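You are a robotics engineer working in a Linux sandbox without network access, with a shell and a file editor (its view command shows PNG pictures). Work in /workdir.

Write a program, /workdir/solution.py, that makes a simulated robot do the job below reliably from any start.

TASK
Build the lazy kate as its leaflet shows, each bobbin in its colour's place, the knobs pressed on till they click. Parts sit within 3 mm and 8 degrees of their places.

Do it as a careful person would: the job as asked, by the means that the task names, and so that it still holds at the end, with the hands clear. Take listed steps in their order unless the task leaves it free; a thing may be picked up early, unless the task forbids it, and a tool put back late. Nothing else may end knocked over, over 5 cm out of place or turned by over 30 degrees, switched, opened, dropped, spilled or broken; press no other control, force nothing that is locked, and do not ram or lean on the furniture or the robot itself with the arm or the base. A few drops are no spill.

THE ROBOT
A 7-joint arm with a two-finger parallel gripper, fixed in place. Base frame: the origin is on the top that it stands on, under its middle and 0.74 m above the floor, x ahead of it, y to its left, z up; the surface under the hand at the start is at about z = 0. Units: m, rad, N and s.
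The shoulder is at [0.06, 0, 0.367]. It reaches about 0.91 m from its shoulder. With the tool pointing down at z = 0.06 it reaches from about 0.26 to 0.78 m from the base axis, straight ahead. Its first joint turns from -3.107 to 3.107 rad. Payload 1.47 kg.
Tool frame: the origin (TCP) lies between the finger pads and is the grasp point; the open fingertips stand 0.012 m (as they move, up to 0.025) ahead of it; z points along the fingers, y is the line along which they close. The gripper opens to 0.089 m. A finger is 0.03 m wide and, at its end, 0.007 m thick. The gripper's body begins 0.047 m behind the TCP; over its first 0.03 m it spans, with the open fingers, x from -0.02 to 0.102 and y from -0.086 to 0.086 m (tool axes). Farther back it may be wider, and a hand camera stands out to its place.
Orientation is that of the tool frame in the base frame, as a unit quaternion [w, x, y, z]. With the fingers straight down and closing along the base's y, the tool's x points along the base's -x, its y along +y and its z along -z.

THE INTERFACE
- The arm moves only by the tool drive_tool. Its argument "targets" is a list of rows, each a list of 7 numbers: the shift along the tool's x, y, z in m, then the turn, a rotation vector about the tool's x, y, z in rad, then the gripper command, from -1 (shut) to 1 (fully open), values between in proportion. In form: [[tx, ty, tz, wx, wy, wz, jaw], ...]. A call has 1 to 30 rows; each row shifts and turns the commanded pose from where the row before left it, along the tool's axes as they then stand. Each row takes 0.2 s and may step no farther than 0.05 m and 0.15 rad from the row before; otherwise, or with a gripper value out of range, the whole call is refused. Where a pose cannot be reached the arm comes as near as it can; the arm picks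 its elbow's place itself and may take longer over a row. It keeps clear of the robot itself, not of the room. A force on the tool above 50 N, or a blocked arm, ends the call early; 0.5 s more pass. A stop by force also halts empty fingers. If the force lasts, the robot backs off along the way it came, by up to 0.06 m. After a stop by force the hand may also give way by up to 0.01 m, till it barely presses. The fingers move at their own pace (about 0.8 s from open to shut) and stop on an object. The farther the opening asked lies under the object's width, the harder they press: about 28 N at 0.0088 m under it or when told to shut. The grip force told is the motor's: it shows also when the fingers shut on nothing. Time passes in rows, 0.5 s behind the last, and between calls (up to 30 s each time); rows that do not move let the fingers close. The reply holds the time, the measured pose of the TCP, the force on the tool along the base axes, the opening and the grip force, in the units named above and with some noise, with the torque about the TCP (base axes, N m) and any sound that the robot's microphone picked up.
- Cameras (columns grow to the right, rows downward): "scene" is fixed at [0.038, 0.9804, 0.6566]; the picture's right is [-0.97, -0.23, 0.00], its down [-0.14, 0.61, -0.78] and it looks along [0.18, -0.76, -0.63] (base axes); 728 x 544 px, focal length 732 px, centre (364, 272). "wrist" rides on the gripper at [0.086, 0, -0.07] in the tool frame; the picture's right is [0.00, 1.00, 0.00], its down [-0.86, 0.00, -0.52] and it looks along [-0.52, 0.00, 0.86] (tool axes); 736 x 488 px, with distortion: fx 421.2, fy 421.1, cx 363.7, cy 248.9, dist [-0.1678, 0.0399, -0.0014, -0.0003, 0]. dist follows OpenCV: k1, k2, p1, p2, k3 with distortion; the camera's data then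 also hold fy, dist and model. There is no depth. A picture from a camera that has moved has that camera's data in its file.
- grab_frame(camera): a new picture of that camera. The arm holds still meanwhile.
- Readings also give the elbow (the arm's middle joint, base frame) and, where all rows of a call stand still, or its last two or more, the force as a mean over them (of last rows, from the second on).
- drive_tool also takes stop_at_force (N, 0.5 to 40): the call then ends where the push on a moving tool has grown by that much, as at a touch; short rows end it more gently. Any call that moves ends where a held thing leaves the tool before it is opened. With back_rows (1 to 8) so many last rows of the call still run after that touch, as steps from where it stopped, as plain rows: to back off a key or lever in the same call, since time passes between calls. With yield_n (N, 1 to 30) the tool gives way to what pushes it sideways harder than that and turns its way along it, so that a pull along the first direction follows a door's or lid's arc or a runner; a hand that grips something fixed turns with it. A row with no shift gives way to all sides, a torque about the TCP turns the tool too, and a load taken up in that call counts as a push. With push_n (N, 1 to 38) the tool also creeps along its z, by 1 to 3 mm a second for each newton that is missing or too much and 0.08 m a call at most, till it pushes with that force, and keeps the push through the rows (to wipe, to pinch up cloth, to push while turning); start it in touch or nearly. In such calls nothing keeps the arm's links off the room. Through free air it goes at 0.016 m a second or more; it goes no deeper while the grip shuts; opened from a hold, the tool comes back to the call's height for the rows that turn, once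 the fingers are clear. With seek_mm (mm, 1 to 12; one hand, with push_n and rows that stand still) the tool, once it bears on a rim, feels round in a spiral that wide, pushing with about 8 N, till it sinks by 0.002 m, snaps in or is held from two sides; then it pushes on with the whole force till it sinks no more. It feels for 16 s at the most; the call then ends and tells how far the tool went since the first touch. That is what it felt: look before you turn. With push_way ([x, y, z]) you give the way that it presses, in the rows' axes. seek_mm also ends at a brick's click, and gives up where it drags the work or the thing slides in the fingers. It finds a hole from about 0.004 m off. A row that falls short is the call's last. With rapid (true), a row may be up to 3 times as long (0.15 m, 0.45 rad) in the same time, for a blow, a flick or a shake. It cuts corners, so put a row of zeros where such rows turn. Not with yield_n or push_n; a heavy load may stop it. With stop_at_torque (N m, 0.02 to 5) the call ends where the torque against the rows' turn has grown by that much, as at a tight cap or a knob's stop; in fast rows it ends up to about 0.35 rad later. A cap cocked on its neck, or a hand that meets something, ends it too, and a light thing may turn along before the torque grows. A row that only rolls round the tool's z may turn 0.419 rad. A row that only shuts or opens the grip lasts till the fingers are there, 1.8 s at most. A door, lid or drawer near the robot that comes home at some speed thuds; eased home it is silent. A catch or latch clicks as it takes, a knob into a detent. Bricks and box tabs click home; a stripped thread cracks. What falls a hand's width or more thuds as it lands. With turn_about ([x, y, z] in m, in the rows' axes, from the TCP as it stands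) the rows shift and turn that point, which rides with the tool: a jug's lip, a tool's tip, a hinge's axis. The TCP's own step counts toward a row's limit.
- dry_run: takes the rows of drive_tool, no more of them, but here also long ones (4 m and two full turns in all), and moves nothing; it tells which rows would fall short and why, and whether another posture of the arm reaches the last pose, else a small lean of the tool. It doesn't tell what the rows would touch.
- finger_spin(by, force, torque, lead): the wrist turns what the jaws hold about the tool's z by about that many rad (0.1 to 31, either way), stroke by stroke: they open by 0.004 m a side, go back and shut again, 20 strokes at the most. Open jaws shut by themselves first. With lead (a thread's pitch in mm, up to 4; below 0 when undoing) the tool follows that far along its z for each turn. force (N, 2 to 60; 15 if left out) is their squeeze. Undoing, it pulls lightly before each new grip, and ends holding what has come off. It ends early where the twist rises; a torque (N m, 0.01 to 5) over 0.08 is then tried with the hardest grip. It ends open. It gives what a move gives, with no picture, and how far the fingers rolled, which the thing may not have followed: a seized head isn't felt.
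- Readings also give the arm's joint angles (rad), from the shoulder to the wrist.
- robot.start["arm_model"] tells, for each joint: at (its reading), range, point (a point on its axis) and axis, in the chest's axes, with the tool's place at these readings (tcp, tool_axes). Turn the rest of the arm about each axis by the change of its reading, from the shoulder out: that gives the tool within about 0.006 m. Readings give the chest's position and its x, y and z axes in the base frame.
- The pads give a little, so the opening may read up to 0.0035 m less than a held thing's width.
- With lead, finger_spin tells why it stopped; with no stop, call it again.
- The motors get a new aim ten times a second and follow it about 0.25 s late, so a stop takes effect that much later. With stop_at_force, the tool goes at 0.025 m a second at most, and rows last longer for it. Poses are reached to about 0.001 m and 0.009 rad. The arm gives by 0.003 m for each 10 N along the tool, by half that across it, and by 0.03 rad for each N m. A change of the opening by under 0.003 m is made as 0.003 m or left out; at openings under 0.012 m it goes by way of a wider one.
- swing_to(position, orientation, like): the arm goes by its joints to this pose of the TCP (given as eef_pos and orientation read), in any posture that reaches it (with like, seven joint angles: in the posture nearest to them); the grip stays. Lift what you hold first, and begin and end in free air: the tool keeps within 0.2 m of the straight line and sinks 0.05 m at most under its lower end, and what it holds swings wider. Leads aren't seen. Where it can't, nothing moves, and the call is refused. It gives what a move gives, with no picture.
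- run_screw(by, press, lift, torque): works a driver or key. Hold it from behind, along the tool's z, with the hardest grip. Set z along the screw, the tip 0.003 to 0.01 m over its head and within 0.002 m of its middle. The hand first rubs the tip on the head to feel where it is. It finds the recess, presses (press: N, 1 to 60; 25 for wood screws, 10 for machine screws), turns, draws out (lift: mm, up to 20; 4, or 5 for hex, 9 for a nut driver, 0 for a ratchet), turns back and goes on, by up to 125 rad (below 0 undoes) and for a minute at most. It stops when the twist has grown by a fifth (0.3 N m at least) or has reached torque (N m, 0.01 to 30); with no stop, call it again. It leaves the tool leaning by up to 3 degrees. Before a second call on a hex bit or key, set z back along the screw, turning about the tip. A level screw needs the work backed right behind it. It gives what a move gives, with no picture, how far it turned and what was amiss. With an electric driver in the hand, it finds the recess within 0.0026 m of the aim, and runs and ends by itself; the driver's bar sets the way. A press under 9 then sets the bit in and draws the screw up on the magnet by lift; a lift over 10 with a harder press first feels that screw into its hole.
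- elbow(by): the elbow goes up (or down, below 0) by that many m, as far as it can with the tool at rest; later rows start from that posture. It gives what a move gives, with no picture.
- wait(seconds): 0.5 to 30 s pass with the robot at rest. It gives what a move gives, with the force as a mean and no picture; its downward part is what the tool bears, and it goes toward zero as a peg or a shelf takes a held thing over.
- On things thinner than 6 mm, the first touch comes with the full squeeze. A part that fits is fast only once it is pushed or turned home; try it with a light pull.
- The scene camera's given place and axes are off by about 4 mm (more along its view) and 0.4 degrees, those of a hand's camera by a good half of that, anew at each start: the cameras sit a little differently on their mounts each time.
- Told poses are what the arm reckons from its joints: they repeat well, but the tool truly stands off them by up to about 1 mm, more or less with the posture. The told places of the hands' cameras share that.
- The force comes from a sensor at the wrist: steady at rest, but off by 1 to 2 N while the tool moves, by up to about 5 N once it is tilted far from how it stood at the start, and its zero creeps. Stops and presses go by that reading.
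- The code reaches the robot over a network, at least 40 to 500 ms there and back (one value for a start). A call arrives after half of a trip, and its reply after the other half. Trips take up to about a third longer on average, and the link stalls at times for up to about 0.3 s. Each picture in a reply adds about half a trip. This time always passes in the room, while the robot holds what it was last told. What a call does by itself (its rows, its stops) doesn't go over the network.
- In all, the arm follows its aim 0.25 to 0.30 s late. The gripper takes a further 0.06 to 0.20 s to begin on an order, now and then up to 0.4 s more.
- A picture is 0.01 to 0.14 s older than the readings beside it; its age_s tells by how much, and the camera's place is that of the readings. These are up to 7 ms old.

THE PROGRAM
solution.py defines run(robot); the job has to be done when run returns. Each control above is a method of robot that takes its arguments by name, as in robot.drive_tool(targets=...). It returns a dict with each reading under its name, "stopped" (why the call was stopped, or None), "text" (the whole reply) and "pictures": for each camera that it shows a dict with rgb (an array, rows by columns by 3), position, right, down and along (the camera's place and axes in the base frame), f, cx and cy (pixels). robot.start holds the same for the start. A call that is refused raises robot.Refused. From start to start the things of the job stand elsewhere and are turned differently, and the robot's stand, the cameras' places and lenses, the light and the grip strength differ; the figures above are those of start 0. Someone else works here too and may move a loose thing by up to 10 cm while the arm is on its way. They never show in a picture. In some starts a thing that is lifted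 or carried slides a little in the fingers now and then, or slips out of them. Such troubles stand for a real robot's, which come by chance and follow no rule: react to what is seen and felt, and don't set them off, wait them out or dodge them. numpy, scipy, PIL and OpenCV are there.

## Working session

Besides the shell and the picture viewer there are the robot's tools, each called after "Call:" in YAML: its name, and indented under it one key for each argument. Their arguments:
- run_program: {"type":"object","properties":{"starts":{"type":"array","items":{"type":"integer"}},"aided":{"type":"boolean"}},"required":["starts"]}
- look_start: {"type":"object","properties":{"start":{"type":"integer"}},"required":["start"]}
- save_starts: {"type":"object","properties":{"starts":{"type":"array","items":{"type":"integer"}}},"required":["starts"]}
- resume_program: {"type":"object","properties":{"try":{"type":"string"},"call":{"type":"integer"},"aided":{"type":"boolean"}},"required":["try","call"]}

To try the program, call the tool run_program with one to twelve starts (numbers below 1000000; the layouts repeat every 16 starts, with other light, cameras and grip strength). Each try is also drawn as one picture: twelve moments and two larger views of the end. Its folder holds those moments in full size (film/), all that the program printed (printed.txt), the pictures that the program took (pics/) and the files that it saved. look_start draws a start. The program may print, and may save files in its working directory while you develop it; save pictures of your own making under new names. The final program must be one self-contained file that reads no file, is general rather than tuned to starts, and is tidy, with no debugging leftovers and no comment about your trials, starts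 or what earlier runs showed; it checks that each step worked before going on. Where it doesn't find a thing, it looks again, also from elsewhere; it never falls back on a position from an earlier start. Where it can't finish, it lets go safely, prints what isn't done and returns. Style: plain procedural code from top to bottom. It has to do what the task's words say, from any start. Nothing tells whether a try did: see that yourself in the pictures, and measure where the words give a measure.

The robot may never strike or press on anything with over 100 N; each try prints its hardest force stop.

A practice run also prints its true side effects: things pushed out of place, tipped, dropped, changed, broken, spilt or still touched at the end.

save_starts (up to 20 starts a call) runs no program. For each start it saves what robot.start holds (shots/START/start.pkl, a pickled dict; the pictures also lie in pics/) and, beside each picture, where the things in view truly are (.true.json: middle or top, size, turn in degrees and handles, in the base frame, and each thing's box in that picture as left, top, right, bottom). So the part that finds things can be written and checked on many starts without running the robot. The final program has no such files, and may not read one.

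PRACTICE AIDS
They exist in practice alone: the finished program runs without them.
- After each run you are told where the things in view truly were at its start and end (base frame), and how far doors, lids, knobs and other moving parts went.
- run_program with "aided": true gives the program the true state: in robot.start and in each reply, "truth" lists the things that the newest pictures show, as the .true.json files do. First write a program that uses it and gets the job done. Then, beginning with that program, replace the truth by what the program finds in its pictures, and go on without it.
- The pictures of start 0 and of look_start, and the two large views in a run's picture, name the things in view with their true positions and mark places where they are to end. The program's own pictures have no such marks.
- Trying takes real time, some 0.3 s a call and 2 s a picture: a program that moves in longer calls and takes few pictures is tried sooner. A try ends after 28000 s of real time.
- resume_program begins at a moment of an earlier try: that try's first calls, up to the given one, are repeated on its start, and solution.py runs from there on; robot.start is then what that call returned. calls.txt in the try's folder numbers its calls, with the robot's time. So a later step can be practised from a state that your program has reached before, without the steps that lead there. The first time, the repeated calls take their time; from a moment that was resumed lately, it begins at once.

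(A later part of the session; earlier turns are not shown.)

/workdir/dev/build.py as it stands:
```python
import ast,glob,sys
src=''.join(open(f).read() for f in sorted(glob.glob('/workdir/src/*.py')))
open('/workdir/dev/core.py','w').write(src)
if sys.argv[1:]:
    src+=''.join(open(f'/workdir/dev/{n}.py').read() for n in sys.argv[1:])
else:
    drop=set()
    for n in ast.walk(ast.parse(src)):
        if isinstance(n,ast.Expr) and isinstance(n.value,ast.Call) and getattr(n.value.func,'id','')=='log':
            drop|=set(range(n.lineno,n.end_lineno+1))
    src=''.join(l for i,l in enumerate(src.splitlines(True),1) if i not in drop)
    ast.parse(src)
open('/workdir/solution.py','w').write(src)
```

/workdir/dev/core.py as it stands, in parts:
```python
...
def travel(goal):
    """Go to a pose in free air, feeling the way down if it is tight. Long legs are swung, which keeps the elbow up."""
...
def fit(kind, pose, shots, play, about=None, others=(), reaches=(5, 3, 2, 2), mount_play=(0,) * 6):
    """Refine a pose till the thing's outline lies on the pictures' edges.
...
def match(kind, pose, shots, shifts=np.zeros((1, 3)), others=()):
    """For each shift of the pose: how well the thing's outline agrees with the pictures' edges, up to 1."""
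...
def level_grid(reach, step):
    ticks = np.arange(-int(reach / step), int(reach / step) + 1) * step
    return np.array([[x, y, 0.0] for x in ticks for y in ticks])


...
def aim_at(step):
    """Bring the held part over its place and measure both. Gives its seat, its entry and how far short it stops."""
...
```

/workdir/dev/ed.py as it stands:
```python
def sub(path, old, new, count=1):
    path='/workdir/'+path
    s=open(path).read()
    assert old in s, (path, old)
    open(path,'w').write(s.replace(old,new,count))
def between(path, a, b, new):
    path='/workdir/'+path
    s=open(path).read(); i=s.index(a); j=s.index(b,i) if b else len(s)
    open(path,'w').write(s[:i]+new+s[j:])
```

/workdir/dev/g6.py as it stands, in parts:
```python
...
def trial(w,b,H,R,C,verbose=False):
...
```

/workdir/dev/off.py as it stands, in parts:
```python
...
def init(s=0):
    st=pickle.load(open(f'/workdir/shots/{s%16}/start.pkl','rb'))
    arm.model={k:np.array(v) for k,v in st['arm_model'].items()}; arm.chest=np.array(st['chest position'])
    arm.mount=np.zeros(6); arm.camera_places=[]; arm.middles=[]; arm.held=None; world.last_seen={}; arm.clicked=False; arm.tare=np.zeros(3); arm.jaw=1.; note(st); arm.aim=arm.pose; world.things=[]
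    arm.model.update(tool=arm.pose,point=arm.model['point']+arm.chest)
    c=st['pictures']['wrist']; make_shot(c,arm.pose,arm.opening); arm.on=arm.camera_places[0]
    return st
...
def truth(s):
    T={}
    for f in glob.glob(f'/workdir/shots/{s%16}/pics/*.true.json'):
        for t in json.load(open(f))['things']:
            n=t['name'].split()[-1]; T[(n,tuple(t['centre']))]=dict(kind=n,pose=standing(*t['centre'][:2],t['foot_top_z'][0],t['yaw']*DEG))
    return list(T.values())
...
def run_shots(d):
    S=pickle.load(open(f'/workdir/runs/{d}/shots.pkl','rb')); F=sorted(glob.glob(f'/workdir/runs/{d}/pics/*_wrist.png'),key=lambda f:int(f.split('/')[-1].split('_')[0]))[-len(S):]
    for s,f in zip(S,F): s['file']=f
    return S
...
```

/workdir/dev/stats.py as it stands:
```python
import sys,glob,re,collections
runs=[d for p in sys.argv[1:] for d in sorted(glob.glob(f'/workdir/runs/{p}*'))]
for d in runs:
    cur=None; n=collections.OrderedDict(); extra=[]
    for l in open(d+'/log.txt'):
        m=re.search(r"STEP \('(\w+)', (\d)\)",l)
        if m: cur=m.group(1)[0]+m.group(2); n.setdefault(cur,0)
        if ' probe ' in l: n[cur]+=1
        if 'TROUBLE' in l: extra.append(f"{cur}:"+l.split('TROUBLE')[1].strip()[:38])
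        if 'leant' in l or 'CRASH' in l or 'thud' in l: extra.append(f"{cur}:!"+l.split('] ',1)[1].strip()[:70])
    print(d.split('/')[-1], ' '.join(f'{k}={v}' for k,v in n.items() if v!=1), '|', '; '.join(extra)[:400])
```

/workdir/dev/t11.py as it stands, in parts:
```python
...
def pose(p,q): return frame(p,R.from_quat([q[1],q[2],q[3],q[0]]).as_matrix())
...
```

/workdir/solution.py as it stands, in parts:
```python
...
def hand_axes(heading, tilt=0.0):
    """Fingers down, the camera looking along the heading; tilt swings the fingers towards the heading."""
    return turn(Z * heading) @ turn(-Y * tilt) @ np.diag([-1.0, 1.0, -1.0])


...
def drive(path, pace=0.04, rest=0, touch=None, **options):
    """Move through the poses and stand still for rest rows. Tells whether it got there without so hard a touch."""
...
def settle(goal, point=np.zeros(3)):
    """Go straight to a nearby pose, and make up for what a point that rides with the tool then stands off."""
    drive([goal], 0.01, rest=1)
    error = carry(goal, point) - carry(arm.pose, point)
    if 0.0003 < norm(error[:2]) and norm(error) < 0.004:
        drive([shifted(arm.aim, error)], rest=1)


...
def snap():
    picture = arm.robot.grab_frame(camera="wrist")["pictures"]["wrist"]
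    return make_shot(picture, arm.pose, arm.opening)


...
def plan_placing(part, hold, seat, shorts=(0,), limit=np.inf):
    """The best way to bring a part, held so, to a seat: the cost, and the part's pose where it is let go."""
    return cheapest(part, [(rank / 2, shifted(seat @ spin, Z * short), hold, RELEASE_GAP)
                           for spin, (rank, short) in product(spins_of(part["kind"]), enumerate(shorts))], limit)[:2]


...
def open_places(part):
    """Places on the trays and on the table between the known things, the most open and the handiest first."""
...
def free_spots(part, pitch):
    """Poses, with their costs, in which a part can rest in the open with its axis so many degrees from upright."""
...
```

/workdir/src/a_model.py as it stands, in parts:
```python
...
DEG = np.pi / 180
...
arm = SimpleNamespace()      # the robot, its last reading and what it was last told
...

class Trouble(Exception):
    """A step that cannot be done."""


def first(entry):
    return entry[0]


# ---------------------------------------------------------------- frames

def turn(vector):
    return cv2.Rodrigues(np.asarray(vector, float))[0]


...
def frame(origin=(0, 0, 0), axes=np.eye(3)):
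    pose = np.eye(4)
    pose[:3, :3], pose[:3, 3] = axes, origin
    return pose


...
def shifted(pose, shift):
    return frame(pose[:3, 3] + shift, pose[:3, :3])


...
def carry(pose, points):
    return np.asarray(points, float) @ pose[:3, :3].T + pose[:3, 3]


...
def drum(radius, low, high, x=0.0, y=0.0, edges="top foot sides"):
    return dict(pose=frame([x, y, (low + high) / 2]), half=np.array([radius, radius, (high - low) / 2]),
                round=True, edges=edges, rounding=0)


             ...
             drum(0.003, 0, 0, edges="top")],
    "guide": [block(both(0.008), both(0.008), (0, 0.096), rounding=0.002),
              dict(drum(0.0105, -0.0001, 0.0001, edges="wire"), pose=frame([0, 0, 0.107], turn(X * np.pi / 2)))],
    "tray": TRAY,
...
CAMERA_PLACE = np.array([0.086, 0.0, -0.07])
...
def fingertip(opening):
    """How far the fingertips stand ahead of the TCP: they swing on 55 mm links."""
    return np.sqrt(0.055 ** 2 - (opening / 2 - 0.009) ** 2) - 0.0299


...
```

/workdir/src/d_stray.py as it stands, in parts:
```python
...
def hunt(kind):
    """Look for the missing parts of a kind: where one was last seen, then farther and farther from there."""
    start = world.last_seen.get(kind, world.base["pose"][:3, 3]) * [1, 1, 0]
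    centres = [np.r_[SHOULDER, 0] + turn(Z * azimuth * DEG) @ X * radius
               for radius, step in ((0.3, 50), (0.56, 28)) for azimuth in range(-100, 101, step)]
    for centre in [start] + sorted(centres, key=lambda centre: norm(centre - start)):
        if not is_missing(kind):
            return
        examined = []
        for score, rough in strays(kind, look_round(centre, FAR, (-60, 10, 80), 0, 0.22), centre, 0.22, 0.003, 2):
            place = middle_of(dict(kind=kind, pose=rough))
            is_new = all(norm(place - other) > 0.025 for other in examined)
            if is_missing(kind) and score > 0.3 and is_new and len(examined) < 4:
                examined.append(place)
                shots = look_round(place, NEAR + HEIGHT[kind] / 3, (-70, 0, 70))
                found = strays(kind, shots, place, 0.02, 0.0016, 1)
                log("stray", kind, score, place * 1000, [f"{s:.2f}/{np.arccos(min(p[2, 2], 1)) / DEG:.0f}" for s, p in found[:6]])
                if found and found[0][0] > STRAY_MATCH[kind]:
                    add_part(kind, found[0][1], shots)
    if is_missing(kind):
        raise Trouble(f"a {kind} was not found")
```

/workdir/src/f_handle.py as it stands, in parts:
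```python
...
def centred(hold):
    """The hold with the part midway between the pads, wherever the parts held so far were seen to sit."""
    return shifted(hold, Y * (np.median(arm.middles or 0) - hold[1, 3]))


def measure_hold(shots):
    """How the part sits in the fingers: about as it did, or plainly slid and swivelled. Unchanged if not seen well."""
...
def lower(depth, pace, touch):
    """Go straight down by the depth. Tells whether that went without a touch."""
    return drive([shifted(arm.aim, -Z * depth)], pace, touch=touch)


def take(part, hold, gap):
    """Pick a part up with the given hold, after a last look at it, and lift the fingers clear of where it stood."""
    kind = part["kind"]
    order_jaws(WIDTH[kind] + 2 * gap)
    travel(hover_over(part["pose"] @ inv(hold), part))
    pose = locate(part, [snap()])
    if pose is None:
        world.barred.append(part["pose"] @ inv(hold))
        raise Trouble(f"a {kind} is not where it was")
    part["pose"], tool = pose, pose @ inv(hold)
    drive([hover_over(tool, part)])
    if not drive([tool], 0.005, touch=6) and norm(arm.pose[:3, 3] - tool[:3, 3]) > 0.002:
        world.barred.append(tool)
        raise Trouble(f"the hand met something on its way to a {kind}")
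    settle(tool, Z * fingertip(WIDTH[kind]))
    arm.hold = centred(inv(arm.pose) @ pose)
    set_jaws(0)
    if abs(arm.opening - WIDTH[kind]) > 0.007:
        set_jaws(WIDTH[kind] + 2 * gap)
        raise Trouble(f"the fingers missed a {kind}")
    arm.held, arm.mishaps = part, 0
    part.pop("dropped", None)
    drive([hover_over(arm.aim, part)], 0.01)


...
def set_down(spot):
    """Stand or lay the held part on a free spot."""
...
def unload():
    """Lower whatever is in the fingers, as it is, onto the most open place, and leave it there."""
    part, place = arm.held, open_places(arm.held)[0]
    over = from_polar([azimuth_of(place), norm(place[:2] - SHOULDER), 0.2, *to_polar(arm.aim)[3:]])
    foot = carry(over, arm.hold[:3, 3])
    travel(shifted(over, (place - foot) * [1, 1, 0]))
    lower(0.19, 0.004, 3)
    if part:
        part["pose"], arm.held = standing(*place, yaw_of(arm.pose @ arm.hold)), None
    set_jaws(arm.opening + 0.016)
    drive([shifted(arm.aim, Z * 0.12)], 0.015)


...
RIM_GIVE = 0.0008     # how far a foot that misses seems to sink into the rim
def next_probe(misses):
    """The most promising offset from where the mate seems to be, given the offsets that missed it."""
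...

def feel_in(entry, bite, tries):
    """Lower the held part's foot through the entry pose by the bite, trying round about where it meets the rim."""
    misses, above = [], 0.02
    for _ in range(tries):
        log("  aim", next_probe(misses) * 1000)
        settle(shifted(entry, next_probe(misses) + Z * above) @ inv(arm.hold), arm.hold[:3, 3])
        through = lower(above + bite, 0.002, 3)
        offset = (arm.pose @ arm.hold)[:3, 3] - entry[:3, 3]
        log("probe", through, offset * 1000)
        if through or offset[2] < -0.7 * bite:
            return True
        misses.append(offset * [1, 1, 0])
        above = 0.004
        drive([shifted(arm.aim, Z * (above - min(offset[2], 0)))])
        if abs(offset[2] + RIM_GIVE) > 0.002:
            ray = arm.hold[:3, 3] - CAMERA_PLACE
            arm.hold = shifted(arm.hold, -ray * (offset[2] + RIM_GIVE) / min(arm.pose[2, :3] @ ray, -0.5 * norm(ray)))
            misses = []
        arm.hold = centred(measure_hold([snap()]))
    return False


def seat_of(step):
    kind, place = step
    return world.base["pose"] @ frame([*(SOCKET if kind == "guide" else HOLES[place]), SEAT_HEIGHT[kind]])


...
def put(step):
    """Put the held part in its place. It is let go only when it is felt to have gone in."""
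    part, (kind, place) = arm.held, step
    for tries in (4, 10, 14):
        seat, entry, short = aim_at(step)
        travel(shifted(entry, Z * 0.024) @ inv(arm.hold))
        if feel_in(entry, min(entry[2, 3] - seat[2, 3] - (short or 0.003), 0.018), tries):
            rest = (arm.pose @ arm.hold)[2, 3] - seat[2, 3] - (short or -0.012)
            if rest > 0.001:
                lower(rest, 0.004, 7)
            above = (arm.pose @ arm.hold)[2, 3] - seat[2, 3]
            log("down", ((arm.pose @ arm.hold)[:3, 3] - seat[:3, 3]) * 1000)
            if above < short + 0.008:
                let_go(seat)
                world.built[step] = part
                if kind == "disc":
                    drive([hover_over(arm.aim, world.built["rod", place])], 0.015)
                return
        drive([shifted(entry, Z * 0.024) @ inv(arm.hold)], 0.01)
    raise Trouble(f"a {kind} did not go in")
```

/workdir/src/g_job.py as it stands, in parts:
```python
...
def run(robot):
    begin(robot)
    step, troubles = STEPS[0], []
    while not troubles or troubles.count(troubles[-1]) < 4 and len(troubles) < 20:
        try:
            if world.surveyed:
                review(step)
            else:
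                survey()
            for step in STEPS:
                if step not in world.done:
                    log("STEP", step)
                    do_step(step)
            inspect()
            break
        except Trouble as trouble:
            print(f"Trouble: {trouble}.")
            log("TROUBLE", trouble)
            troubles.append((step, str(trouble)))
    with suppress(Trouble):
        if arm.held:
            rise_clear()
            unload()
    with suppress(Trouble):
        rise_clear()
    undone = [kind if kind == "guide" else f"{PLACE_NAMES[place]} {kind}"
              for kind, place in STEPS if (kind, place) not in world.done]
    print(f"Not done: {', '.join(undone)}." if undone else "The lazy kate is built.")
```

```bash
cd /workdir/dev; cat > g7.py <<'EOF'
import g6
from g6 import *
def variant(mode,px,pz,pr):
    def mh(shots):
        kind, pads = arm.held["kind"], frame([0, 0, fingertip(arm.opening) - 0.012])
        views = [dict(shot, told=inv(shot["tool"]) @ shot["told"], load=[]) for shot in shots]
        hold=arm.hold
        axes=np.eye(3)
        if mode:
            z=-hold[:3,2]; z=z-Y*z[1]; z/=norm(z); axes=np.column_stack([np.cross(Y,z),Y,z])
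        shifts=level_grid(0.004, 0.0005) * [1, 0.5, 0] @ axes.T
        sc=match(kind,hold,views,shifts)-4*norm(shifts,axis=1)
        return fit(kind, shifted(hold, shifts[sc.argmax()]), views, (px,0.0004,pz,0.004,pr,0), frame(pads[:3,3],axes), reaches=(3,2,2))
    return mh
for args in [(0,.001,.0005,.008),(1,.001,.0005,.008),(1,.001,.0001,.008),(1,.001,.0001,.002),(1,.001,0,0)]:
    g6.measure_hold=variant(*args); print(args)
    for p in [(8,0,96,10.5,107),(8,1.2,96,10.4,107),(8,2,96,10.4,107)]: trial(*np.array(p)/1000)
g6.measure_hold=variant(1,.001,.0001,.008)
trial(*np.array((8,1.2,96,10.4,107))/1000,verbose=True)
EOF
time python3 g7.py
```

```text
(0, 0.001, 0.0005, 0.008)
w8.0 b0.0 H96.0 R10.50 C107.0 | score 0.785 loc 0.795 min 0.45 | shift x -1.05+-0.88 | IN y 0.06+-0.60 x 0.41/0.34 | miss y 0.37+-0.68 z -1.20+-0.68
w8.0 b1.2 H96.0 R10.40 C107.0 | score 0.797 loc 0.811 min 0.46 | shift x -0.69+-0.88 | IN y 0.48+-0.59 x 0.39/0.34 | miss y 0.75+-0.80 z -1.10+-0.67
w8.0 b2.0 H96.0 R10.40 C107.0 | score 0.800 loc 0.813 min 0.46 | shift x -0.53+-1.09 | IN y 0.53+-0.84 x 0.43/0.34 | miss y 0.92+-0.78 z -1.15+-0.70
(1, 0.001, 0.0005, 0.008)
w8.0 b0.0 H96.0 R10.50 C107.0 | score 0.780 loc 0.795 min 0.45 | shift x -1.02+-0.86 | IN y 0.02+-0.64 x 0.42/0.34 | miss y 0.40+-0.69 z -0.92+-0.58
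w8.0 b1.2 H96.0 R10.40 C107.0 | score 0.799 loc 0.811 min 0.46 | shift x -0.66+-0.89 | IN y 0.47+-0.60 x 0.40/0.34 | miss y 0.80+-0.81 z -0.85+-0.58
w8.0 b2.0 H96.0 R10.40 C107.0 | score 0.797 loc 0.813 min 0.46 | shift x -0.46+-0.92 | IN y 0.55+-0.84 x 0.42/0.34 | miss y 0.96+-0.67 z -0.88+-0.61
(1, 0.001, 0.0001, 0.008)
w8.0 b0.0 H96.0 R10.50 C107.0 | score 0.779 loc 0.795 min 0.45 | shift x -0.98+-0.85 | IN y 0.02+-0.62 x 0.39/0.34 | miss y 0.45+-0.68 z -0.83+-0.57
w8.0 b1.2 H96.0 R10.40 C107.0 | score 0.799 loc 0.811 min 0.46 | shift x -0.64+-0.87 | IN y 0.44+-0.59 x 0.39/0.34 | miss y 0.82+-0.78 z -0.83+-0.58
w8.0 b2.0 H96.0 R10.40 C107.0 | score 0.799 loc 0.813 min 0.46 | shift x -0.47+-0.88 | IN y 0.56+-0.80 x 0.42/0.34 | miss y 0.90+-0.69 z -0.83+-0.58
(1, 0.001, 0.0001, 0.002)
w8.0 b0.0 H96.0 R10.50 C107.0 | score 0.773 loc 0.795 min 0.45 | shift x -0.95+-0.85 | IN y -0.00+-0.58 x 0.38/0.34 | miss y 0.57+-0.75 z -0.84+-0.57
w8.0 b1.2 H96.0 R10.40 C107.0 | score 0.793 loc 0.811 min 0.46 | shift x -0.71+-1.02 | IN y 0.34+-0.65 x 0.40/0.34 | miss y 0.75+-0.85 z -0.82+-0.58
w8.0 b2.0 H96.0 R10.40 C107.0 | score 0.795 loc 0.813 min 0.46 | shift x -0.65+-1.05 | IN y 0.38+-0.74 x 0.41/0.34 | miss y 0.69+-0.90 z -0.82+-0.58
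(1, 0.001, 0, 0)
w8.0 b0.0 H96.0 R10.50 C107.0 | score 0.780 loc 0.795 min 0.45 | shift x -0.89+-0.92 | IN y 0.03+-0.59 x 0.40/0.34 | miss y 0.63+-0.78 z -0.82+-0.58
w8.0 b1.2 H96.0 R10.40 C107.0 | score 0.796 loc 0.811 min 0.46 | shift x -0.67+-1.05 | IN y 0.38+-0.73 x 0.41/0.34 | miss y 0.77+-0.90 z -0.82+-0.58
w8.0 b2.0 H96.0 R10.40 C107.0 | score 0.794 loc 0.813 min 0.46 | shift x -0.63+-1.07 | IN y 0.38+-0.72 x 0.42/0.34 | miss y 0.75+-0.87 z -0.82+-0.58
start64 [0.4 0.8 0. ] 0.84 x(0.3/-0.4,0.4,-0.3) x(1.4/0.6,-0.5,-1.1) x(1.2/0.4,0.7,-0.2) IN(0.7/-0.1,-1.1,-8.0)
start66 [-0.7  0.3  0. ] 0.88 IN(0.1/-0.2,0.6,-8.8)
start57 [0.4 0.5 0.1] 0.87 IN(0.3/0.0,0.2,-17.5)
start61 [-2.5 -0.   0. ] 0.9 x(-0.6/-0.6,-0.0,-1.9) IN(-0.8/-0.7,1.0,-7.5)
start69 [-2.6  0.2  0.5] 0.86 IN(0.1/-0.0,0.1,-9.4)
start70 [-1.  -0.5  0.2] 0.87 x(-1.2/-0.7,0.5,-0.7) IN(-0.3/0.1,-0.9,-7.2)
start71 [ 0.3  0.6 -0.1] 0.49 x(-0.8/-1.3,0.2,-1.5) IN(-0.0/-0.6,1.1,-8.2)
start76 [-1.  -0.5 -0.6] 0.76 x(-0.9/-0.4,1.7,-0.7) x(0.1/0.7,0.8,-0.7) x(-0.6/-0.1,2.3,-0.7) x(-0.4/0.1,2.3,-0.7)
start83 [-0.4 -0.7  0. ] 0.87 IN(-0.9/-0.2,0.5,-7.8)
start109 [0.5 0.4 0. ] 0.85 IN(-0.1/-0.6,0.4,-7.7)
start84 [-0.3 -0.1 -0. ] 0.75 x(-0.5/-0.5,1.3,-0.6) IN(0.5/0.6,0.3,-7.7)
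start85 [-0.   0.1 -0. ] 0.91 x(0.8/0.8,1.0,-1.2) IN(0.1/0.0,0.2,-8.0)
start87 [-0.6  0.1  0.1] 0.48 IN(0.5/0.4,0.7,-7.8)
start88 [-0.4  0.1  0. ] 0.64 IN(0.4/0.2,0.1,-8.4)
start90 [-1.1 -0.3  0.2] 0.87 IN(-0.2/0.1,-0.3,-8.6)
start91 [-1.2 -0.6  0. ] 0.6 x(-0.9/-0.4,0.2,-0.4) x(-0.3/0.2,-0.1,-1.4) x(-0.3/0.2,-0.2,-1.5) IN(-0.7/-0.2,-1.4,-7.8)
start93 [-2.   0.2  0. ] 0.88 x(-0.2/-0.4,1.0,-0.1) x(-0.3/-0.4,0.3,-1.3) x(0.4/0.2,1.0,-0.9) x(-0.1/-0.2,0.1,-1.9)
start94 [-0.9 -0.   0. ] 0.9 IN(0.1/0.1,1.1,-6.9)
start95 [ 0.6  0.1 -0.1] 0.91 x(-0.1/-0.2,0.5,-0.2) x(-0.1/-0.2,1.1,0.1) IN(0.3/0.3,0.3,-8.3)
start201 [-0.6 -0.6 -0.2] 0.86 x(-1.1/-0.5,1.8,0.0)
start204 [-0.7  0.3 -0.4] 0.78 x(0.8/0.5,0.4,-1.7) x(-0.2/-0.5,1.9,-0.5) x(0.5/0.2,0.4,-1.3) x(-0.3/-0.6,0.9,-0.6)
start206 [-0.4  0.1  0. ] 0.78 x(-0.3/-0.4,2.4,-0.2) IN(-0.0/-0.1,1.6,-5.1)
w8.0 b1.2 H96.0 R10.40 C107.0 | score 0.799 loc 0.811 min 0.46 | shift x -0.64+-0.87 | IN y 0.44+-0.59 x 0.39/0.34 | miss y 0.82+-0.78 z -0.83+-0.58
real	0m32.154s
user	0m31.345s
sys	0m0.894s
```

```bash
cd /workdir; cp -r src /tmp/src_v6; cat > /tmp/e1.py <<'EOF'
import sys; sys.path.insert(0,'/workdir/dev')
from ed import *
sub('src/a_model.py','(0, 0.096), rounding=0.002)','(0, 0.096), rounding=0.001)')
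sub('src/a_model.py','drum(0.0105, -0.0001','drum(0.0104, -0.0001')
sub('src/a_model.py','''class Trouble(Exception):
    """A step that cannot be done."""
''','''class Trouble(Exception):
    """A step that cannot be done. The job is given up when the same trouble has come so many times."""
    times = 4


class Lost(Trouble):
    """A part that a search of the whole table has not found."""
    times = 2
''')
sub('src/d_stray.py','raise Trouble(f"a {kind} was not found")','raise Lost(f"a {kind} was not found")')
sub('src/g_job.py','''    while not troubles or troubles.count(troubles[-1]) < 4 and len(troubles) < 20:
''','''    while len(troubles) < 20:
''')
sub('src/g_job.py','''            troubles.append((step, str(trouble)))
''','''            troubles.append((step, str(trouble)))
            if troubles.count(troubles[-1]) >= trouble.times:
                break
''')
sub('src/f_handle.py','''    kind, pads = arm.held["kind"], frame([0, 0, fingertip(arm.opening) - 0.012])
''','''    kind, pads = arm.held["kind"], frame([0, 0, fingertip(arm.opening) - 0.012], arm.level)
''')
sub('src/f_handle.py','level_grid(0.004, 0.0005) * [1, 0.5, 0]\n','level_grid(0.004, 0.0005) * [1, 0.5, 0] @ arm.level.T\n')
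sub('src/f_handle.py','''    arm.hold = centred(inv(arm.pose) @ pose)
''','''    arm.hold = centred(inv(arm.pose) @ pose)
    arm.level = turn(Y * np.arctan2(-tool[2, 0], -tool[2, 2]))      # the axes of an untilted hand, in the tool's frame
''')
sub('src/f_handle.py','''    """Lower whatever is in the fingers, as it is, onto the most open place, and leave it there."""
    part, place = arm.held, open_places(arm.held)[0]
''','''    """Leave whatever is in the fingers on an open place: standing if may be, or else as it is held."""
    part, place = arm.held, open_places(arm.held)[0]
    for _, spot in free_spots(part, 0) if part else ():
        if plan_placing(part, arm.hold, spot)[1] is not None:
            return set_down(spot)
''')
between('src/f_handle.py','def feel_in(','def seat_of','''def probe(entry, offset, above, bite):
    """Lower the foot at this offset from the entry, more firmly once it is in. Gives where it stopped short, if so."""
    settle(shifted(entry, offset + Z * above) @ inv(arm.hold), arm.hold[:3, 3])
    for force in (3, 7):
        through = lower(above + bite, 0.002, force)
        offset = (arm.pose @ arm.hold)[:3, 3] - entry[:3, 3]
        log("probe", through, offset * 1000, force)
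        above = offset[2]
        if through or above < -0.7 * bite:
            return None
        if above > -0.003:
            break
    return offset


def feel_in(entry, bite, misses, tries):
    """Bring the held part's foot through the entry pose by the bite, trying round about where it meets the rim.

    A rim that is met too high or too low tells how far off the hold was measured along the camera's ray.
    The hold is watched between the tries, but for the guide's: the bobbins hide its foot.
    """
    watched = arm.held["kind"] != "guide"
    for count in range(tries):
        offset = probe(entry, next_probe(misses), 0.004 if count else 0.02, bite)
        if offset is None:
            return True
        misses.append(offset * [1, 1, 0])
        drive([shifted(arm.aim, Z * (0.004 - min(offset[2], 0)))])
        if abs(offset[2] + RIM_GIVE) > 0.002 and (watched or count == 0):
            ray = arm.hold[:3, 3] - CAMERA_PLACE
            arm.hold = shifted(arm.hold, -ray * (offset[2] + RIM_GIVE) / min(arm.pose[2, :3] @ ray, -0.5 * norm(ray)))
            misses.clear()
        if watched:
            arm.hold = centred(measure_hold([snap()]))
    return False


''')
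sub('src/f_handle.py','''    part, (kind, place) = arm.held, step
    for tries in (4, 10, 14):
''','''    part, (kind, place), misses = arm.held, step, []
    for tries in (4, 7, 9, 12):
''')
sub('src/f_handle.py','(short or 0.003), 0.018), tries)','(short or 0.003), 0.018), misses, tries)')
EOF
python3 /tmp/e1.py; python3 dev/build.py; python3 dev/lint.py; awk 'length>120' solution.py
cd dev; python3 - <<'EOF'
from off import *
for tilt in (0,30,-30,52):
    tool=frame(axes=hand_axes(0.7,tilt*DEG)); lv=turn(Y*np.arctan2(-tool[2,0],-tool[2,2]))
    print(tilt,np.round(tool[:3,:3]@lv[:,2],3))
EOF
```

```text
unused top: ['run']
arm never read set() never set set()
world never read set() never set set()
0 [ 0.  0. -1.]
30 [-0. -0. -1.]
-30 [ 0.  0. -1.]
52 [ 0. -0. -1.]
```

```bash
cd /workdir; python3 dev/build.py debug
```

```text
(no output)
```

Call:
run_program:
  starts: [201,204,76,93,57,109]
  aided: true

```text
start 201: the program ran to its end; ended at 810 s after 378 calls; force stops 0; side effects: none; picture: runs/029_start201/film.png
truly, at the start (base frame, m): kate base middle [0.426, 0.027, 0.017], turned -139.0 degrees; bobbin rod middle [0.321, -0.218, 0.087], turned -139.0 degrees; leather brake disc middle [0.27, -0.156, 0.01], turned -139.0 degrees; plying bobbin middle [0.598, 0.156, 0.056], turned 55.0 degrees; bobbin rod middle [0.268, -0.264, 0.087], turned -139.0 degrees; leather brake disc middle [0.211, -0.189, 0.01], turned -18.0 degrees; plying bobbin middle [0.661, 0.275, 0.056], turned 139.0 degrees; bobbin rod middle [0.215, -0.31, 0.087], turned -139.0 degrees; leather brake disc middle [0.181, -0.272, 0.01], turned -116.0 degrees; plying bobbin middle [0.549, 0.25, 0.056], turned -136.0 degrees; yarn guide middle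 [0.73, 0.224, 0.068], turned -136.0 degrees; rod knob middle [0.148, -0.144, 0.019], turned -175.0 degrees; rod knob middle [0.081, -0.244, 0.013], turned 118.0 degrees; rod knob middle [0.079, -0.18, 0.019], turned -6.0 degrees; lazy kate leaflet middle [0.638, -0.114, 0.133], turned -136.0 degrees; lazy kate tray middle [0.216, -0.203, 0.016], turned -139.0 degrees
truly, at the end (base frame, m): kate base middle [0.426, 0.027, 0.017], turned -139.0 degrees; plying bobbin middle [0.509, 0.076, 0.1], turned 52.0 degrees; plying bobbin middle [0.438, 0.013, 0.1], turned 104.0 degrees; plying bobbin middle [0.367, -0.05, 0.1], turned -169.0 degrees; yarn guide middle [0.398, 0.059, 0.072], turned -139.0 degrees; rod knob middle [0.438, 0.013, 0.167], turned -127.0 degrees; rod knob middle [0.51, 0.076, 0.167], turned -96.0 degrees; rod knob middle [0.367, -0.05, 0.167], turned 80.0 degrees; lazy kate leaflet middle [0.638, -0.114, 0.133], turned -136.0 degrees
The lazy kate is built.

start 204: the program ran to its end; ended at 663 s after 387 calls; force stops 0; side effects: none; picture: runs/029_start204/film.png
truly, at the start (base frame, m): kate base middle [0.292, 0.313, 0.017], turned -95.0 degrees; bobbin rod middle [0.383, 0.077, 0.087], turned -89.0 degrees; leather brake disc middle [0.303, 0.078, 0.01], turned -89.0 degrees; plying bobbin middle [0.305, 0.554, 0.056], turned 56.0 degrees; bobbin rod middle [0.384, 0.007, 0.087], turned -89.0 degrees; leather brake disc middle [0.304, 0.006, 0.01], turned -89.0 degrees; plying bobbin middle [0.284, 0.664, 0.056], turned 167.0 degrees; bobbin rod middle [0.385, -0.063, 0.087], turned -89.0 degrees; leather brake disc middle [0.305, -0.066, 0.01], turned -89.0 degrees; plying bobbin middle [0.198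, 0.655, 0.056], turned 93.0 degrees; yarn guide middle [0.367, 0.675, 0.068], turned -90.0 degrees; rod knob middle [0.244, 0.044, 0.019], turned 98.0 degrees; rod knob middle [0.24, 0.003, 0.019], turned 78.0 degrees; rod knob middle [0.209, -0.047, 0.019], turned 27.0 degrees; lazy kate leaflet middle [0.547, 0.31, 0.133], turned -90.0 degrees; lazy kate tray middle [0.304, 0.006, 0.016], turned -89.0 degrees
truly, at the end (base frame, m): kate base middle [0.292, 0.313, 0.017], turned -95.0 degrees; plying bobbin middle [0.319, 0.405, 0.1], turned 50.0 degrees; plying bobbin middle [0.31, 0.31, 0.1], turned 160.0 degrees; plying bobbin middle [0.301, 0.217, 0.1], turned 55.0 degrees; yarn guide middle [0.249, 0.317, 0.072], turned -95.0 degrees; rod knob middle [0.319, 0.406, 0.167], turned 89.0 degrees; rod knob middle [0.31, 0.311, 0.167], turned 132.0 degrees; rod knob middle [0.301, 0.217, 0.167], turned 66.0 degrees; lazy kate leaflet middle [0.547, 0.31, 0.133], turned -90.0 degrees
The lazy kate is built.

start 76: the program ran to its end; ended at 735 s after 360 calls; force stops 0; side effects: none; picture: runs/029_start76/film.png
truly, at the start (base frame, m): kate base middle [0.292, 0.313, 0.017], turned -95.0 degrees; bobbin rod middle [0.383, 0.077, 0.087], turned -89.0 degrees; leather brake disc middle [0.303, 0.078, 0.01], turned -89.0 degrees; plying bobbin middle [0.305, 0.554, 0.056], turned 56.0 degrees; bobbin rod middle [0.384, 0.007, 0.087], turned -89.0 degrees; leather brake disc middle [0.304, 0.006, 0.01], turned -89.0 degrees; plying bobbin middle [0.284, 0.664, 0.056], turned 167.0 degrees; bobbin rod middle [0.385, -0.063, 0.087], turned -89.0 degrees; leather brake disc middle [0.305, -0.066, 0.01], turned -89.0 degrees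; plying bobbin middle [0.198, 0.655, 0.056], turned 93.0 degrees; yarn guide middle [0.367, 0.675, 0.068], turned -90.0 degrees; rod knob middle [0.244, 0.044, 0.019], turned 98.0 degrees; rod knob middle [0.24, 0.003, 0.019], turned 78.0 degrees; rod knob middle [0.209, -0.047, 0.019], turned 27.0 degrees; lazy kate leaflet middle [0.547, 0.31, 0.133], turned -90.0 degrees; lazy kate tray middle [0.304, 0.006, 0.016], turned -89.0 degrees
truly, at the end (base frame, m): kate base middle [0.292, 0.313, 0.017], turned -95.0 degrees; plying bobbin middle [0.319, 0.405, 0.1], turned 50.0 degrees; plying bobbin middle [0.31, 0.311, 0.1], turned 161.0 degrees; plying bobbin middle [0.301, 0.216, 0.1], turned 57.0 degrees; yarn guide middle [0.249, 0.317, 0.072], turned -96.0 degrees; rod knob middle [0.319, 0.406, 0.167], turned 92.0 degrees; rod knob middle [0.31, 0.311, 0.167], turned 132.0 degrees; rod knob middle [0.301, 0.217, 0.167], turned 81.0 degrees; lazy kate leaflet middle [0.547, 0.31, 0.133], turned -90.0 degrees
The lazy kate is built.

start 93: the program ran to its end; ended at 930 s after 456 calls; force stops 0; side effects: none; picture: runs/029_start93/film.png
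truly, at the start (base frame, m): kate base middle [0.479, 0.08, 0.017], turned -138.0 degrees; bobbin rod middle [0.381, -0.131, 0.087], turned -136.0 degrees; leather brake disc middle [0.353, -0.087, 0.01], turned -124.0 degrees; plying bobbin middle [0.698, 0.191, 0.056], turned -67.0 degrees; bobbin rod middle [0.331, -0.18, 0.087], turned -136.0 degrees; leather brake disc middle [0.287, -0.149, 0.01], turned 128.0 degrees; plying bobbin middle [0.723, 0.359, 0.056], turned -135.0 degrees; bobbin rod middle [0.28, -0.228, 0.087], turned -136.0 degrees; leather brake disc middle [0.223, -0.172, 0.01], turned -136.0 degrees; plying bobbin middle [0.66, 0.302, 0.056], turned -101.0 degrees; yarn guide middle [0.812, 0.28, 0.068], turned -135.0 degrees; rod knob middle [0.161, -0.138, 0.019], turned -175.0 degrees; rod knob middle [0.236, -0.065, 0.019], turned 55.0 degrees; rod knob middle [0.197, -0.093, 0.019], turned -166.0 degrees
truly, at the end (base frame, m): kate base middle [0.479, 0.08, 0.017], turned -138.0 degrees; plying bobbin middle [0.56, 0.13, 0.1], turned -69.0 degrees; plying bobbin middle [0.491, 0.067, 0.1], turned -152.0 degrees; plying bobbin middle [0.42, 0.002, 0.1], turned -134.0 degrees; yarn guide middle [0.45, 0.111, 0.072], turned 42.0 degrees; rod knob middle [0.421, 0.002, 0.167], turned -149.0 degrees; rod knob middle [0.561, 0.13, 0.167], turned 67.0 degrees; rod knob middle [0.491, 0.066, 0.167], turned -123.0 degrees; lazy kate leaflet middle [0.696, -0.085, 0.133], turned -134.0 degrees
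The lazy kate is built.

start 57: the program ran to its end; ended at 836 s after 441 calls; force stops 0; side effects: none; picture: runs/029_start57/film.png
truly, at the start (base frame, m): kate base middle [0.426, 0.027, 0.017], turned -139.0 degrees; bobbin rod middle [0.321, -0.218, 0.087], turned -139.0 degrees; leather brake disc middle [0.27, -0.156, 0.01], turned -139.0 degrees; plying bobbin middle [0.598, 0.156, 0.056], turned 55.0 degrees; bobbin rod middle [0.268, -0.264, 0.087], turned -139.0 degrees; leather brake disc middle [0.211, -0.189, 0.01], turned -18.0 degrees; plying bobbin middle [0.661, 0.275, 0.056], turned 139.0 degrees; bobbin rod middle [0.215, -0.31, 0.087], turned -139.0 degrees; leather brake disc middle [0.181, -0.272, 0.01], turned -116.0 degrees; plying bobbin middle [0.549, 0.25, 0.056], turned -136.0 degrees; yarn guide middle [0.73, 0.224, 0.068], turned -136.0 degrees; rod knob middle [0.148, -0.144, 0.019], turned -175.0 degrees; rod knob middle [0.081, -0.244, 0.013], turned 118.0 degrees; rod knob middle [0.079, -0.18, 0.019], turned -6.0 degrees; lazy kate leaflet middle [0.638, -0.114, 0.133], turned -136.0 degrees; lazy kate tray middle [0.633, 0.235, 0.015], turned -136.0 degrees
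truly, at the end (base frame, m): kate base middle [0.426, 0.027, 0.017], turned -139.0 degrees; plying bobbin middle [0.509, 0.075, 0.1], turned 53.0 degrees; plying bobbin middle [0.438, 0.013, 0.1], turned 105.0 degrees; plying bobbin middle [0.366, -0.049, 0.1], turned -169.0 degrees; yarn guide middle [0.398, 0.059, 0.072], turned -139.0 degrees; rod knob middle [0.438, 0.013, 0.167], turned -131.0 degrees; rod knob middle [0.51, 0.075, 0.167], turned -93.0 degrees; rod knob middle [0.366, -0.049, 0.167], turned 79.0 degrees; lazy kate leaflet middle [0.638, -0.114, 0.133], turned -136.0 degrees
The lazy kate is built.

start 109: the program ran to its end; ended at 780 s after 395 calls; force stops 0; side effects: none; picture: runs/029_start109/film.png
truly, at the start (base frame, m): kate base middle [0.479, 0.08, 0.017], turned -138.0 degrees; bobbin rod middle [0.381, -0.131, 0.087], turned -136.0 degrees; leather brake disc middle [0.353, -0.087, 0.01], turned -124.0 degrees; plying bobbin middle [0.698, 0.191, 0.056], turned -67.0 degrees; bobbin rod middle [0.331, -0.18, 0.087], turned -136.0 degrees; leather brake disc middle [0.287, -0.149, 0.01], turned 128.0 degrees; plying bobbin middle [0.723, 0.359, 0.056], turned -135.0 degrees; leather brake disc middle [0.223, -0.172, 0.01], turned -136.0 degrees; plying bobbin middle [0.66, 0.302, 0.056], turned -101.0 degrees; yarn guide middle [0.812, 0.28, 0.068], turned -135.0 degrees; rod knob middle [0.161, -0.138, 0.019], turned -175.0 degrees; rod knob middle [0.236, -0.065, 0.019], turned 55.0 degrees; rod knob middle [0.197, -0.093, 0.019], turned -166.0 degrees; lazy kate tray middle [0.715, 0.289, 0.015], turned -135.0 degrees; lazy kate leaflet middle [0.696, -0.085, 0.133], turned -134.0 degrees
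truly, at the end (base frame, m): kate base middle [0.479, 0.08, 0.017], turned -138.0 degrees; plying bobbin middle [0.561, 0.13, 0.1], turned -69.0 degrees; plying bobbin middle [0.491, 0.067, 0.1], turned -153.0 degrees; plying bobbin middle [0.42, 0.003, 0.1], turned -134.0 degrees; yarn guide middle [0.45, 0.111, 0.072], turned -138.0 degrees; rod knob middle [0.421, 0.002, 0.167], turned -148.0 degrees; rod knob middle [0.561, 0.13, 0.167], turned 70.0 degrees; rod knob middle [0.491, 0.066, 0.167], turned -126.0 degrees; lazy kate leaflet middle [0.696, -0.085, 0.133], turned -134.0 degrees
The lazy kate is built.
```

```bash
cd /workdir; python3 dev/stats.py 029; for r in runs/029_*; do echo == $r; grep -n "STEP ('guide'" -A400 $r/log.txt | grep -E "probe|hold|down|TROUBLE" | cut -c1-110 | head -40 | awk '{ $1=""; print }' | paste - - | cut -c1-200; done
```

```text
029_start109 r0=2 k1=3 | 
029_start201 k1=2 g0=3 | 
029_start204 r0=3 g0=5 | 
029_start57 k1=4 g0=14 | 
029_start76 r0=2 g0=2 | 
029_start93 r2=2 g0=14 | 
== runs/029_start109
 756s] hold 0.88 [1. 0.1 0.3] 0.3 0.89 [0.5 0. 1.4] 1.0	 765s] probe True [-0.22, 0.45, -7.75] 3
 765s] down [-0.22, 0.45, 12.25]	
== runs/029_start201
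 770s] hold 0.86 [-1.9 -0.6 -0.2] -0.2 0.85 [-2.5 -0.6 0.8] 0.2	 778s] probe False [0.69, -1.0, 0.02] 3
 782s] probe False [0.69, -0.7, -0.18] 3	 790s] probe True [0.09, 0.3, -16.88] 3
 791s] down [0.66, 0.55, -0.38]	
== runs/029_start204
 606s] hold 0.74 [-0.7 0. -0.4] 0.1 0.73 [-1. -0. -0.] 0.3	 616s] probe False [-0.33, -0.29, -1.1] 3
 621s] probe False [0.5, -0.15, -1.01] 3	 624s] probe False [-0.83, 1.41, -0.4] 3
 629s] probe False [-0.03, 0.81, -0.6] 3	 636s] hold 0.73 [-0. -0.1 -0.1] -0.0 0.74 [-0.2 -0. 0.1] -0.0
 647s] probe True [-0.88, -1.63, -16.87] 3	 648s] down [-0.78, -1.33, -0.67]
== runs/029_start57
 722s] hold 0.86 [1.3 0.6 0.4] -0.1 0.85 [ 1.2 0.7 -1.7] -1.4	 730s] probe False [0.52, 0.36, -0.54] 3
 735s] probe False [0.42, -0.24, -0.34] 3	 740s] probe False [-0.87, -0.01, -0.44] 3
 746s] probe False [0.82, -0.84, -0.64] 3	 754s] hold 0.80 [-0.6 0.7 -0. ] -0.3 0.84 [-3.1 0.4 1.2] -0.5
 763s] probe False [0.28, 1.52, -0.54] 3	 767s] probe False [-0.52, -0.68, -0.74] 3
 771s] probe False [-0.62, 1.12, -0.64] 3	 776s] probe False [2.54, 0.45, -0.43] 3
 782s] probe False [0.84, -0.85, -0.83] 3	 787s] probe False [1.44, 0.45, -1.03] 3
 792s] probe False [0.24, -1.45, -0.73] 3	 801s] hold 0.72 [-0.6 0.9 -0.2] -0.2 0.88 [-4.2 0.6 -1.4] -2.6
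 810s] probe False [-0.46, 0.75, -0.99] 3	 816s] probe False [-0.68, -0.34, -5.38] 3
 818s] probe True [-1.06, 0.09, -16.69] 7	 819s] down [-0.19, -0.06, -0.16]
== runs/029_start76
 701s] hold 0.75 [-0.5 -0.4 -0.2] -0.0 0.79 [-4.6 -0.2 4.6] 1.0	 710s] probe False [0.11, 0.56, -1.84] 3
 716s] probe True [-0.79, -0.24, -18.24] 3	 718s] down [-0.49, -0.14, -0.54]
== runs/029_start93
 810s] hold 0.88 [-1.2 0.2 0.1] 0.0 0.89 [-1.3 0.3 0.5] 0.2	 820s] probe False [0.6, 0.89, -1.3] 3
 825s] probe False [-0.42, 0.5, -0.19] 3	 830s] probe False [0.43, -0.37, -0.3] 3
 836s] probe False [-0.57, -0.27, -0.3] 3	 845s] hold 0.86 [-0.3 0.3 0.3] 0.0 0.90 [-1.3 0.5 2.6] 1.7
 853s] probe False [0.35, -1.2, -0.48] 3	 859s] probe False [1.35, 0.8, -1.08] 3
 864s] probe False [-0.85, -0.3, -0.68] 3	 870s] probe False [1.31, -0.67, -1.59] 3
 874s] probe False [-0.15, 1.6, -1.08] 3	 879s] probe False [-1.05, 0.5, -0.68] 3
 885s] probe False [-0.19, -0.47, -0.99] 3	 894s] hold 0.88 [-2.1 0.3 0.4] -0.2 0.90 [-2.8 0.3 2. ] 0.5
 903s] probe False [-0.41, -1.67, -1.19] 3	 908s] probe False [-1.05, -0.64, -1.4] 3
 912s] probe True [0.39, 0.63, -7.59] 3	 912s] down [0.39, 0.63, 12.41]
```

```bash
cd /workdir/dev; python3 - <<'EOF'
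from off import *
init(0)
for d in sorted(glob.glob('/workdir/runs/029*')):
    d=d.split('/')[-1]; S=run_shots(d); print(d)
    for s in S:
        if s['held']=='guide':
            g=[t for t in s['truth']['things'] if 'guide' in t['name']] if isinstance(s['truth'],dict) else [t for t in s['truth'] if 'guide' in t['name']]
            if not g: continue
            g=g[0]; b=s['pose']@s['hold']
            print('  ',s['call'],{k:v for k,v in g.items() if k not in('name','box','boxes','size','handles')},'| believed mid',np.round(carry(b,Z*.058),4),'lean',np.round(b[:2,2]/DEG,1),'hold',np.round(s['hold'][:3,3]*1000,1))
EOF
```

```text
029_start109
   368 {'centre': [0.469, 0.163, 0.116], 'yaw': -138.0, 'tilt': 0, 'foot_top_z': [0.058, 0.174]} | believed mid [0.4691 0.1656 0.1161] lean [ 0.1 -0. ] hold [-0.1 -1.3 85.9]
   370 {'centre': [0.396, 0.096, 0.116], 'yaw': -138.0, 'tilt': 0, 'foot_top_z': [0.058, 0.174]} | believed mid [0.3951 0.0982 0.1161] lean [ 0.1 -0. ] hold [-0.1 -1.3 85.9]
029_start201
   344 {'centre': [0.419, 0.111, 0.117], 'yaw': -139.0, 'tilt': 1, 'foot_top_z': [0.059, 0.175]} | believed mid [0.4179 0.1088 0.1168] lean [-0.1  0.1] hold [-20.7   1.2  83.5]
   346 {'centre': [0.344, 0.045, 0.117], 'yaw': -139.0, 'tilt': 1, 'foot_top_z': [0.059, 0.175]} | believed mid [0.3424 0.0428 0.1168] lean [-0.2 -0. ] hold [-20.7   1.2  83.5]
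029_start204
   346 {'centre': [0.233, 0.371, 0.118], 'yaw': -95.0, 'tilt': 0, 'foot_top_z': [0.06, 0.176]} | believed mid [0.2344 0.3698 0.1173] lean [ 0.1 -0.1] hold [-40.    1.   75.2]
   348 {'centre': [0.224, 0.27, 0.118], 'yaw': -95.0, 'tilt': 0, 'foot_top_z': [0.06, 0.176]} | believed mid [0.225  0.2694 0.1171] lean [ 0.2 -0.1] hold [-40.    1.   75.2]
   369 {'centre': [0.233, 0.371, 0.117], 'yaw': -95.0, 'tilt': 0, 'foot_top_z': [0.059, 0.175]} | believed mid [0.2333 0.3697 0.1164] lean [ 0. -0.] hold [-40.7   1.   74.7]
   371 {'centre': [0.223, 0.271, 0.118], 'yaw': -95.0, 'tilt': 0, 'foot_top_z': [0.06, 0.176]} | believed mid [0.2238 0.2699 0.117 ] lean [ 0. -0.] hold [-40.7   1.   74.7]
029_start57
   351 {'centre': [0.42, 0.11, 0.117], 'yaw': -138.0, 'tilt': 1, 'foot_top_z': [0.059, 0.175]} | believed mid [0.4204 0.1124 0.117 ] lean [0.  0.1] hold [-20.3  -1.1  83.4]
   353 {'centre': [0.344, 0.045, 0.117], 'yaw': -138.0, 'tilt': 1, 'foot_top_z': [0.059, 0.175]} | believed mid [0.3441 0.0468 0.1168] lean [ 0.1 -0.2] hold [-20.3  -1.1  83.4]
   373 {'centre': [0.418, 0.111, 0.117], 'yaw': -139.0, 'tilt': 1, 'foot_top_z': [0.059, 0.176]} | believed mid [0.42   0.1119 0.1171] lean [0.  0.1] hold [-19.1  -1.1  83.7]
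   375 {'centre': [0.343, 0.046, 0.118], 'yaw': -139.0, 'tilt': 1, 'foot_top_z': [0.059, 0.176]} | believed mid [0.3446 0.0464 0.1174] lean [-0.1  0.2] hold [-19.1  -1.1  83.7]
   406 {'centre': [0.418, 0.112, 0.118], 'yaw': -139.0, 'tilt': 3, 'foot_top_z': [0.059, 0.176]} | believed mid [0.4196 0.1125 0.1171] lean [ 0.  -0.1] hold [-19.7  -1.1  83.7]
   408 {'centre': [0.342, 0.047, 0.118], 'yaw': -139.0, 'tilt': 2, 'foot_top_z': [0.06, 0.176]} | believed mid [0.3446 0.047  0.1173] lean [ 0.  -0.1] hold [-19.7  -1.1  83.7]
029_start76
   339 {'centre': [0.233, 0.368, 0.117], 'yaw': -96.0, 'tilt': 0, 'foot_top_z': [0.059, 0.175]} | believed mid [0.2324 0.368  0.1167] lean [ 0.1 -0. ] hold [-39.9   0.6  74.8]
   341 {'centre': [0.223, 0.268, 0.117], 'yaw': -96.0, 'tilt': 0, 'foot_top_z': [0.059, 0.175]} | believed mid [0.2226 0.2673 0.1172] lean [0.2 0.1] hold [-39.9   0.6  74.8]
029_start93
   366 {'centre': [0.47, 0.163, 0.118], 'yaw': 42.0, 'tilt': 0, 'foot_top_z': [0.06, 0.176]} | believed mid [0.4685 0.1637 0.1179] lean [-0.1 -0.2] hold [-0.3 -0.1 85.6]
   368 {'centre': [0.395, 0.096, 0.117], 'yaw': 42.0, 'tilt': 0, 'foot_top_z': [0.059, 0.175]} | believed mid [0.3939 0.0962 0.1168] lean [ 0.1 -0.3] hold [-0.3 -0.1 85.6]
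   389 {'centre': [0.469, 0.162, 0.117], 'yaw': 42.0, 'tilt': 0, 'foot_top_z': [0.059, 0.175]} | believed mid [0.4676 0.164  0.117 ] lean [-0.1  0. ] hold [-1.5 -0.  85.7]
   391 {'centre': [0.395, 0.095, 0.118], 'yaw': 42.0, 'tilt': 0, 'foot_top_z': [0.059, 0.176]} | believed mid [0.3936 0.097  0.1171] lean [ 0. -0.] hold [-1.5 -0.  85.7]
   422 {'centre': [0.469, 0.163, 0.118], 'yaw': 42.0, 'tilt': 1, 'foot_top_z': [0.06, 0.176]} | believed mid [0.4681 0.1647 0.1173] lean [-0.1  0.1] hold [-1.7 -0.  86. ]
   424 {'centre': [0.395, 0.095, 0.118], 'yaw': 42.0, 'tilt': 1, 'foot_top_z': [0.06, 0.176]} | believed mid [0.3936 0.0965 0.1168] lean [0. 0.] hold [-1.7 -0.  86. ]
```

```bash
cd /workdir; ls -t dev | head -30; cat > dev/x_sw.py <<'EOF'
def experiment():
    step=('guide',0); arm.level=turn(Y*np.arctan2(arm.hold[0,2]*-1,-arm.hold[2,2])); log('level',arm.level[:,2],arm.hold[:3,2])
    def true():
        g=[t for t in (arm.truth['things'] if isinstance(arm.truth,dict) else arm.truth) if 'guide' in t['name']][0]; log('TRUE',g['tilt'],g['centre'])
    for pace,force,side in ((0.001,3,1),(0.001,3,-1),(0.002,3,1),(0.002,3,-1),(0.001,2,1)):
        seat,entry,short=aim_at(step); true()
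        travel(shifted(entry, Z * 0.024) @ inv(arm.hold))
        way=arm.pose[:3,0]*[1,1,0]; way/=norm(way); zs=[]
        for k in range(8):
            settle(shifted(entry, side*way*0.003+Z*0.004)@inv(arm.hold), arm.hold[:3,3])
            lower(0.012,pace,force); z=((arm.pose@arm.hold)-entry)[2,3]; zs.append(z*1000); f=arm.reading['force']
            drive([shifted(arm.aim,Z*(0.004-min(z,0)))])
        log('RESULT',pace*1000,force,side,np.array(zs),f,arm.reading.get('stops so far'))
        drive([shifted(entry, Z * 0.024) @ inv(arm.hold)], 0.01)
    aim_at(step); true()
EOF
python3 dev/mkres.py 029_start57 351 x_sw; sed -n 349,354p runs/029_start57/calls.txt | cut -c1-150
```

```text
core.py
g7.py
g8.py
g6.py
g5.py
a.png
g4.py
g3.py
tg2.py
debug.py
tg.py
b.png
t206.py
lint.py
build.py
t39.py
t38.py
core_old.py
t37.py
t36.py
off.py
mkres.py
t35.py
t34.py
t33.py
e_drift.py
t32.py
t31.py
slipper.py
t30.py
349 717.4 s swing_to
350 720.1 s drive_tool
351 720.4 s grab_frame
352 722.3 s swing_to
353 722.6 s grab_frame
354 725.6 s drive_tool
```

Call:
resume_program:
  try: "029_start57"
  call: 351
  aided: true

```text
start 57: the program ran to its end; ended at 976 s after 187 calls; force stops 0; side effects: kate guide is still touched; picture: runs/030_start57/film.png
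truly, at the start (base frame, m): kate base middle [0.426, 0.027, 0.017], turned -139.0 degrees; bobbin rod middle [0.321, -0.218, 0.087], turned -139.0 degrees; leather brake disc middle [0.27, -0.156, 0.01], turned -139.0 degrees; plying bobbin middle [0.598, 0.156, 0.056], turned 55.0 degrees; bobbin rod middle [0.268, -0.264, 0.087], turned -139.0 degrees; leather brake disc middle [0.211, -0.189, 0.01], turned -18.0 degrees; plying bobbin middle [0.661, 0.275, 0.056], turned 139.0 degrees; bobbin rod middle [0.215, -0.31, 0.087], turned -139.0 degrees; leather brake disc middle [0.181, -0.272, 0.01], turned -116.0 degrees; plying bobbin middle [0.549, 0.25, 0.056], turned -136.0 degrees; yarn guide middle [0.73, 0.224, 0.068], turned -136.0 degrees; rod knob middle [0.148, -0.144, 0.019], turned -175.0 degrees; rod knob middle [0.081, -0.244, 0.013], turned 118.0 degrees; rod knob middle [0.079, -0.18, 0.019], turned -6.0 degrees; lazy kate leaflet middle [0.638, -0.114, 0.133], turned -136.0 degrees; lazy kate tray middle [0.633, 0.235, 0.015], turned -136.0 degrees
truly, at the end (base frame, m): kate base middle [0.426, 0.027, 0.017], turned -139.0 degrees; plying bobbin middle [0.509, 0.076, 0.1], turned 52.0 degrees; plying bobbin middle [0.438, 0.013, 0.1], turned 105.0 degrees; plying bobbin middle [0.366, -0.049, 0.1], turned -169.0 degrees; yarn guide middle [0.345, 0.044, 0.118], turned -139.0 degrees; rod knob middle [0.438, 0.013, 0.167], turned -130.0 degrees; rod knob middle [0.51, 0.075, 0.167], turned -95.0 degrees; rod knob middle [0.366, -0.049, 0.167], turned 80.0 degrees; lazy kate tray middle [0.216, -0.203, 0.016], turned -139.0 degrees; lazy kate leaflet middle [0.638, -0.114, 0.133], turned -136.0 degrees; lazy kate tray middle [0.633,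 0.235, 0.015], turned -136.0 degrees
```

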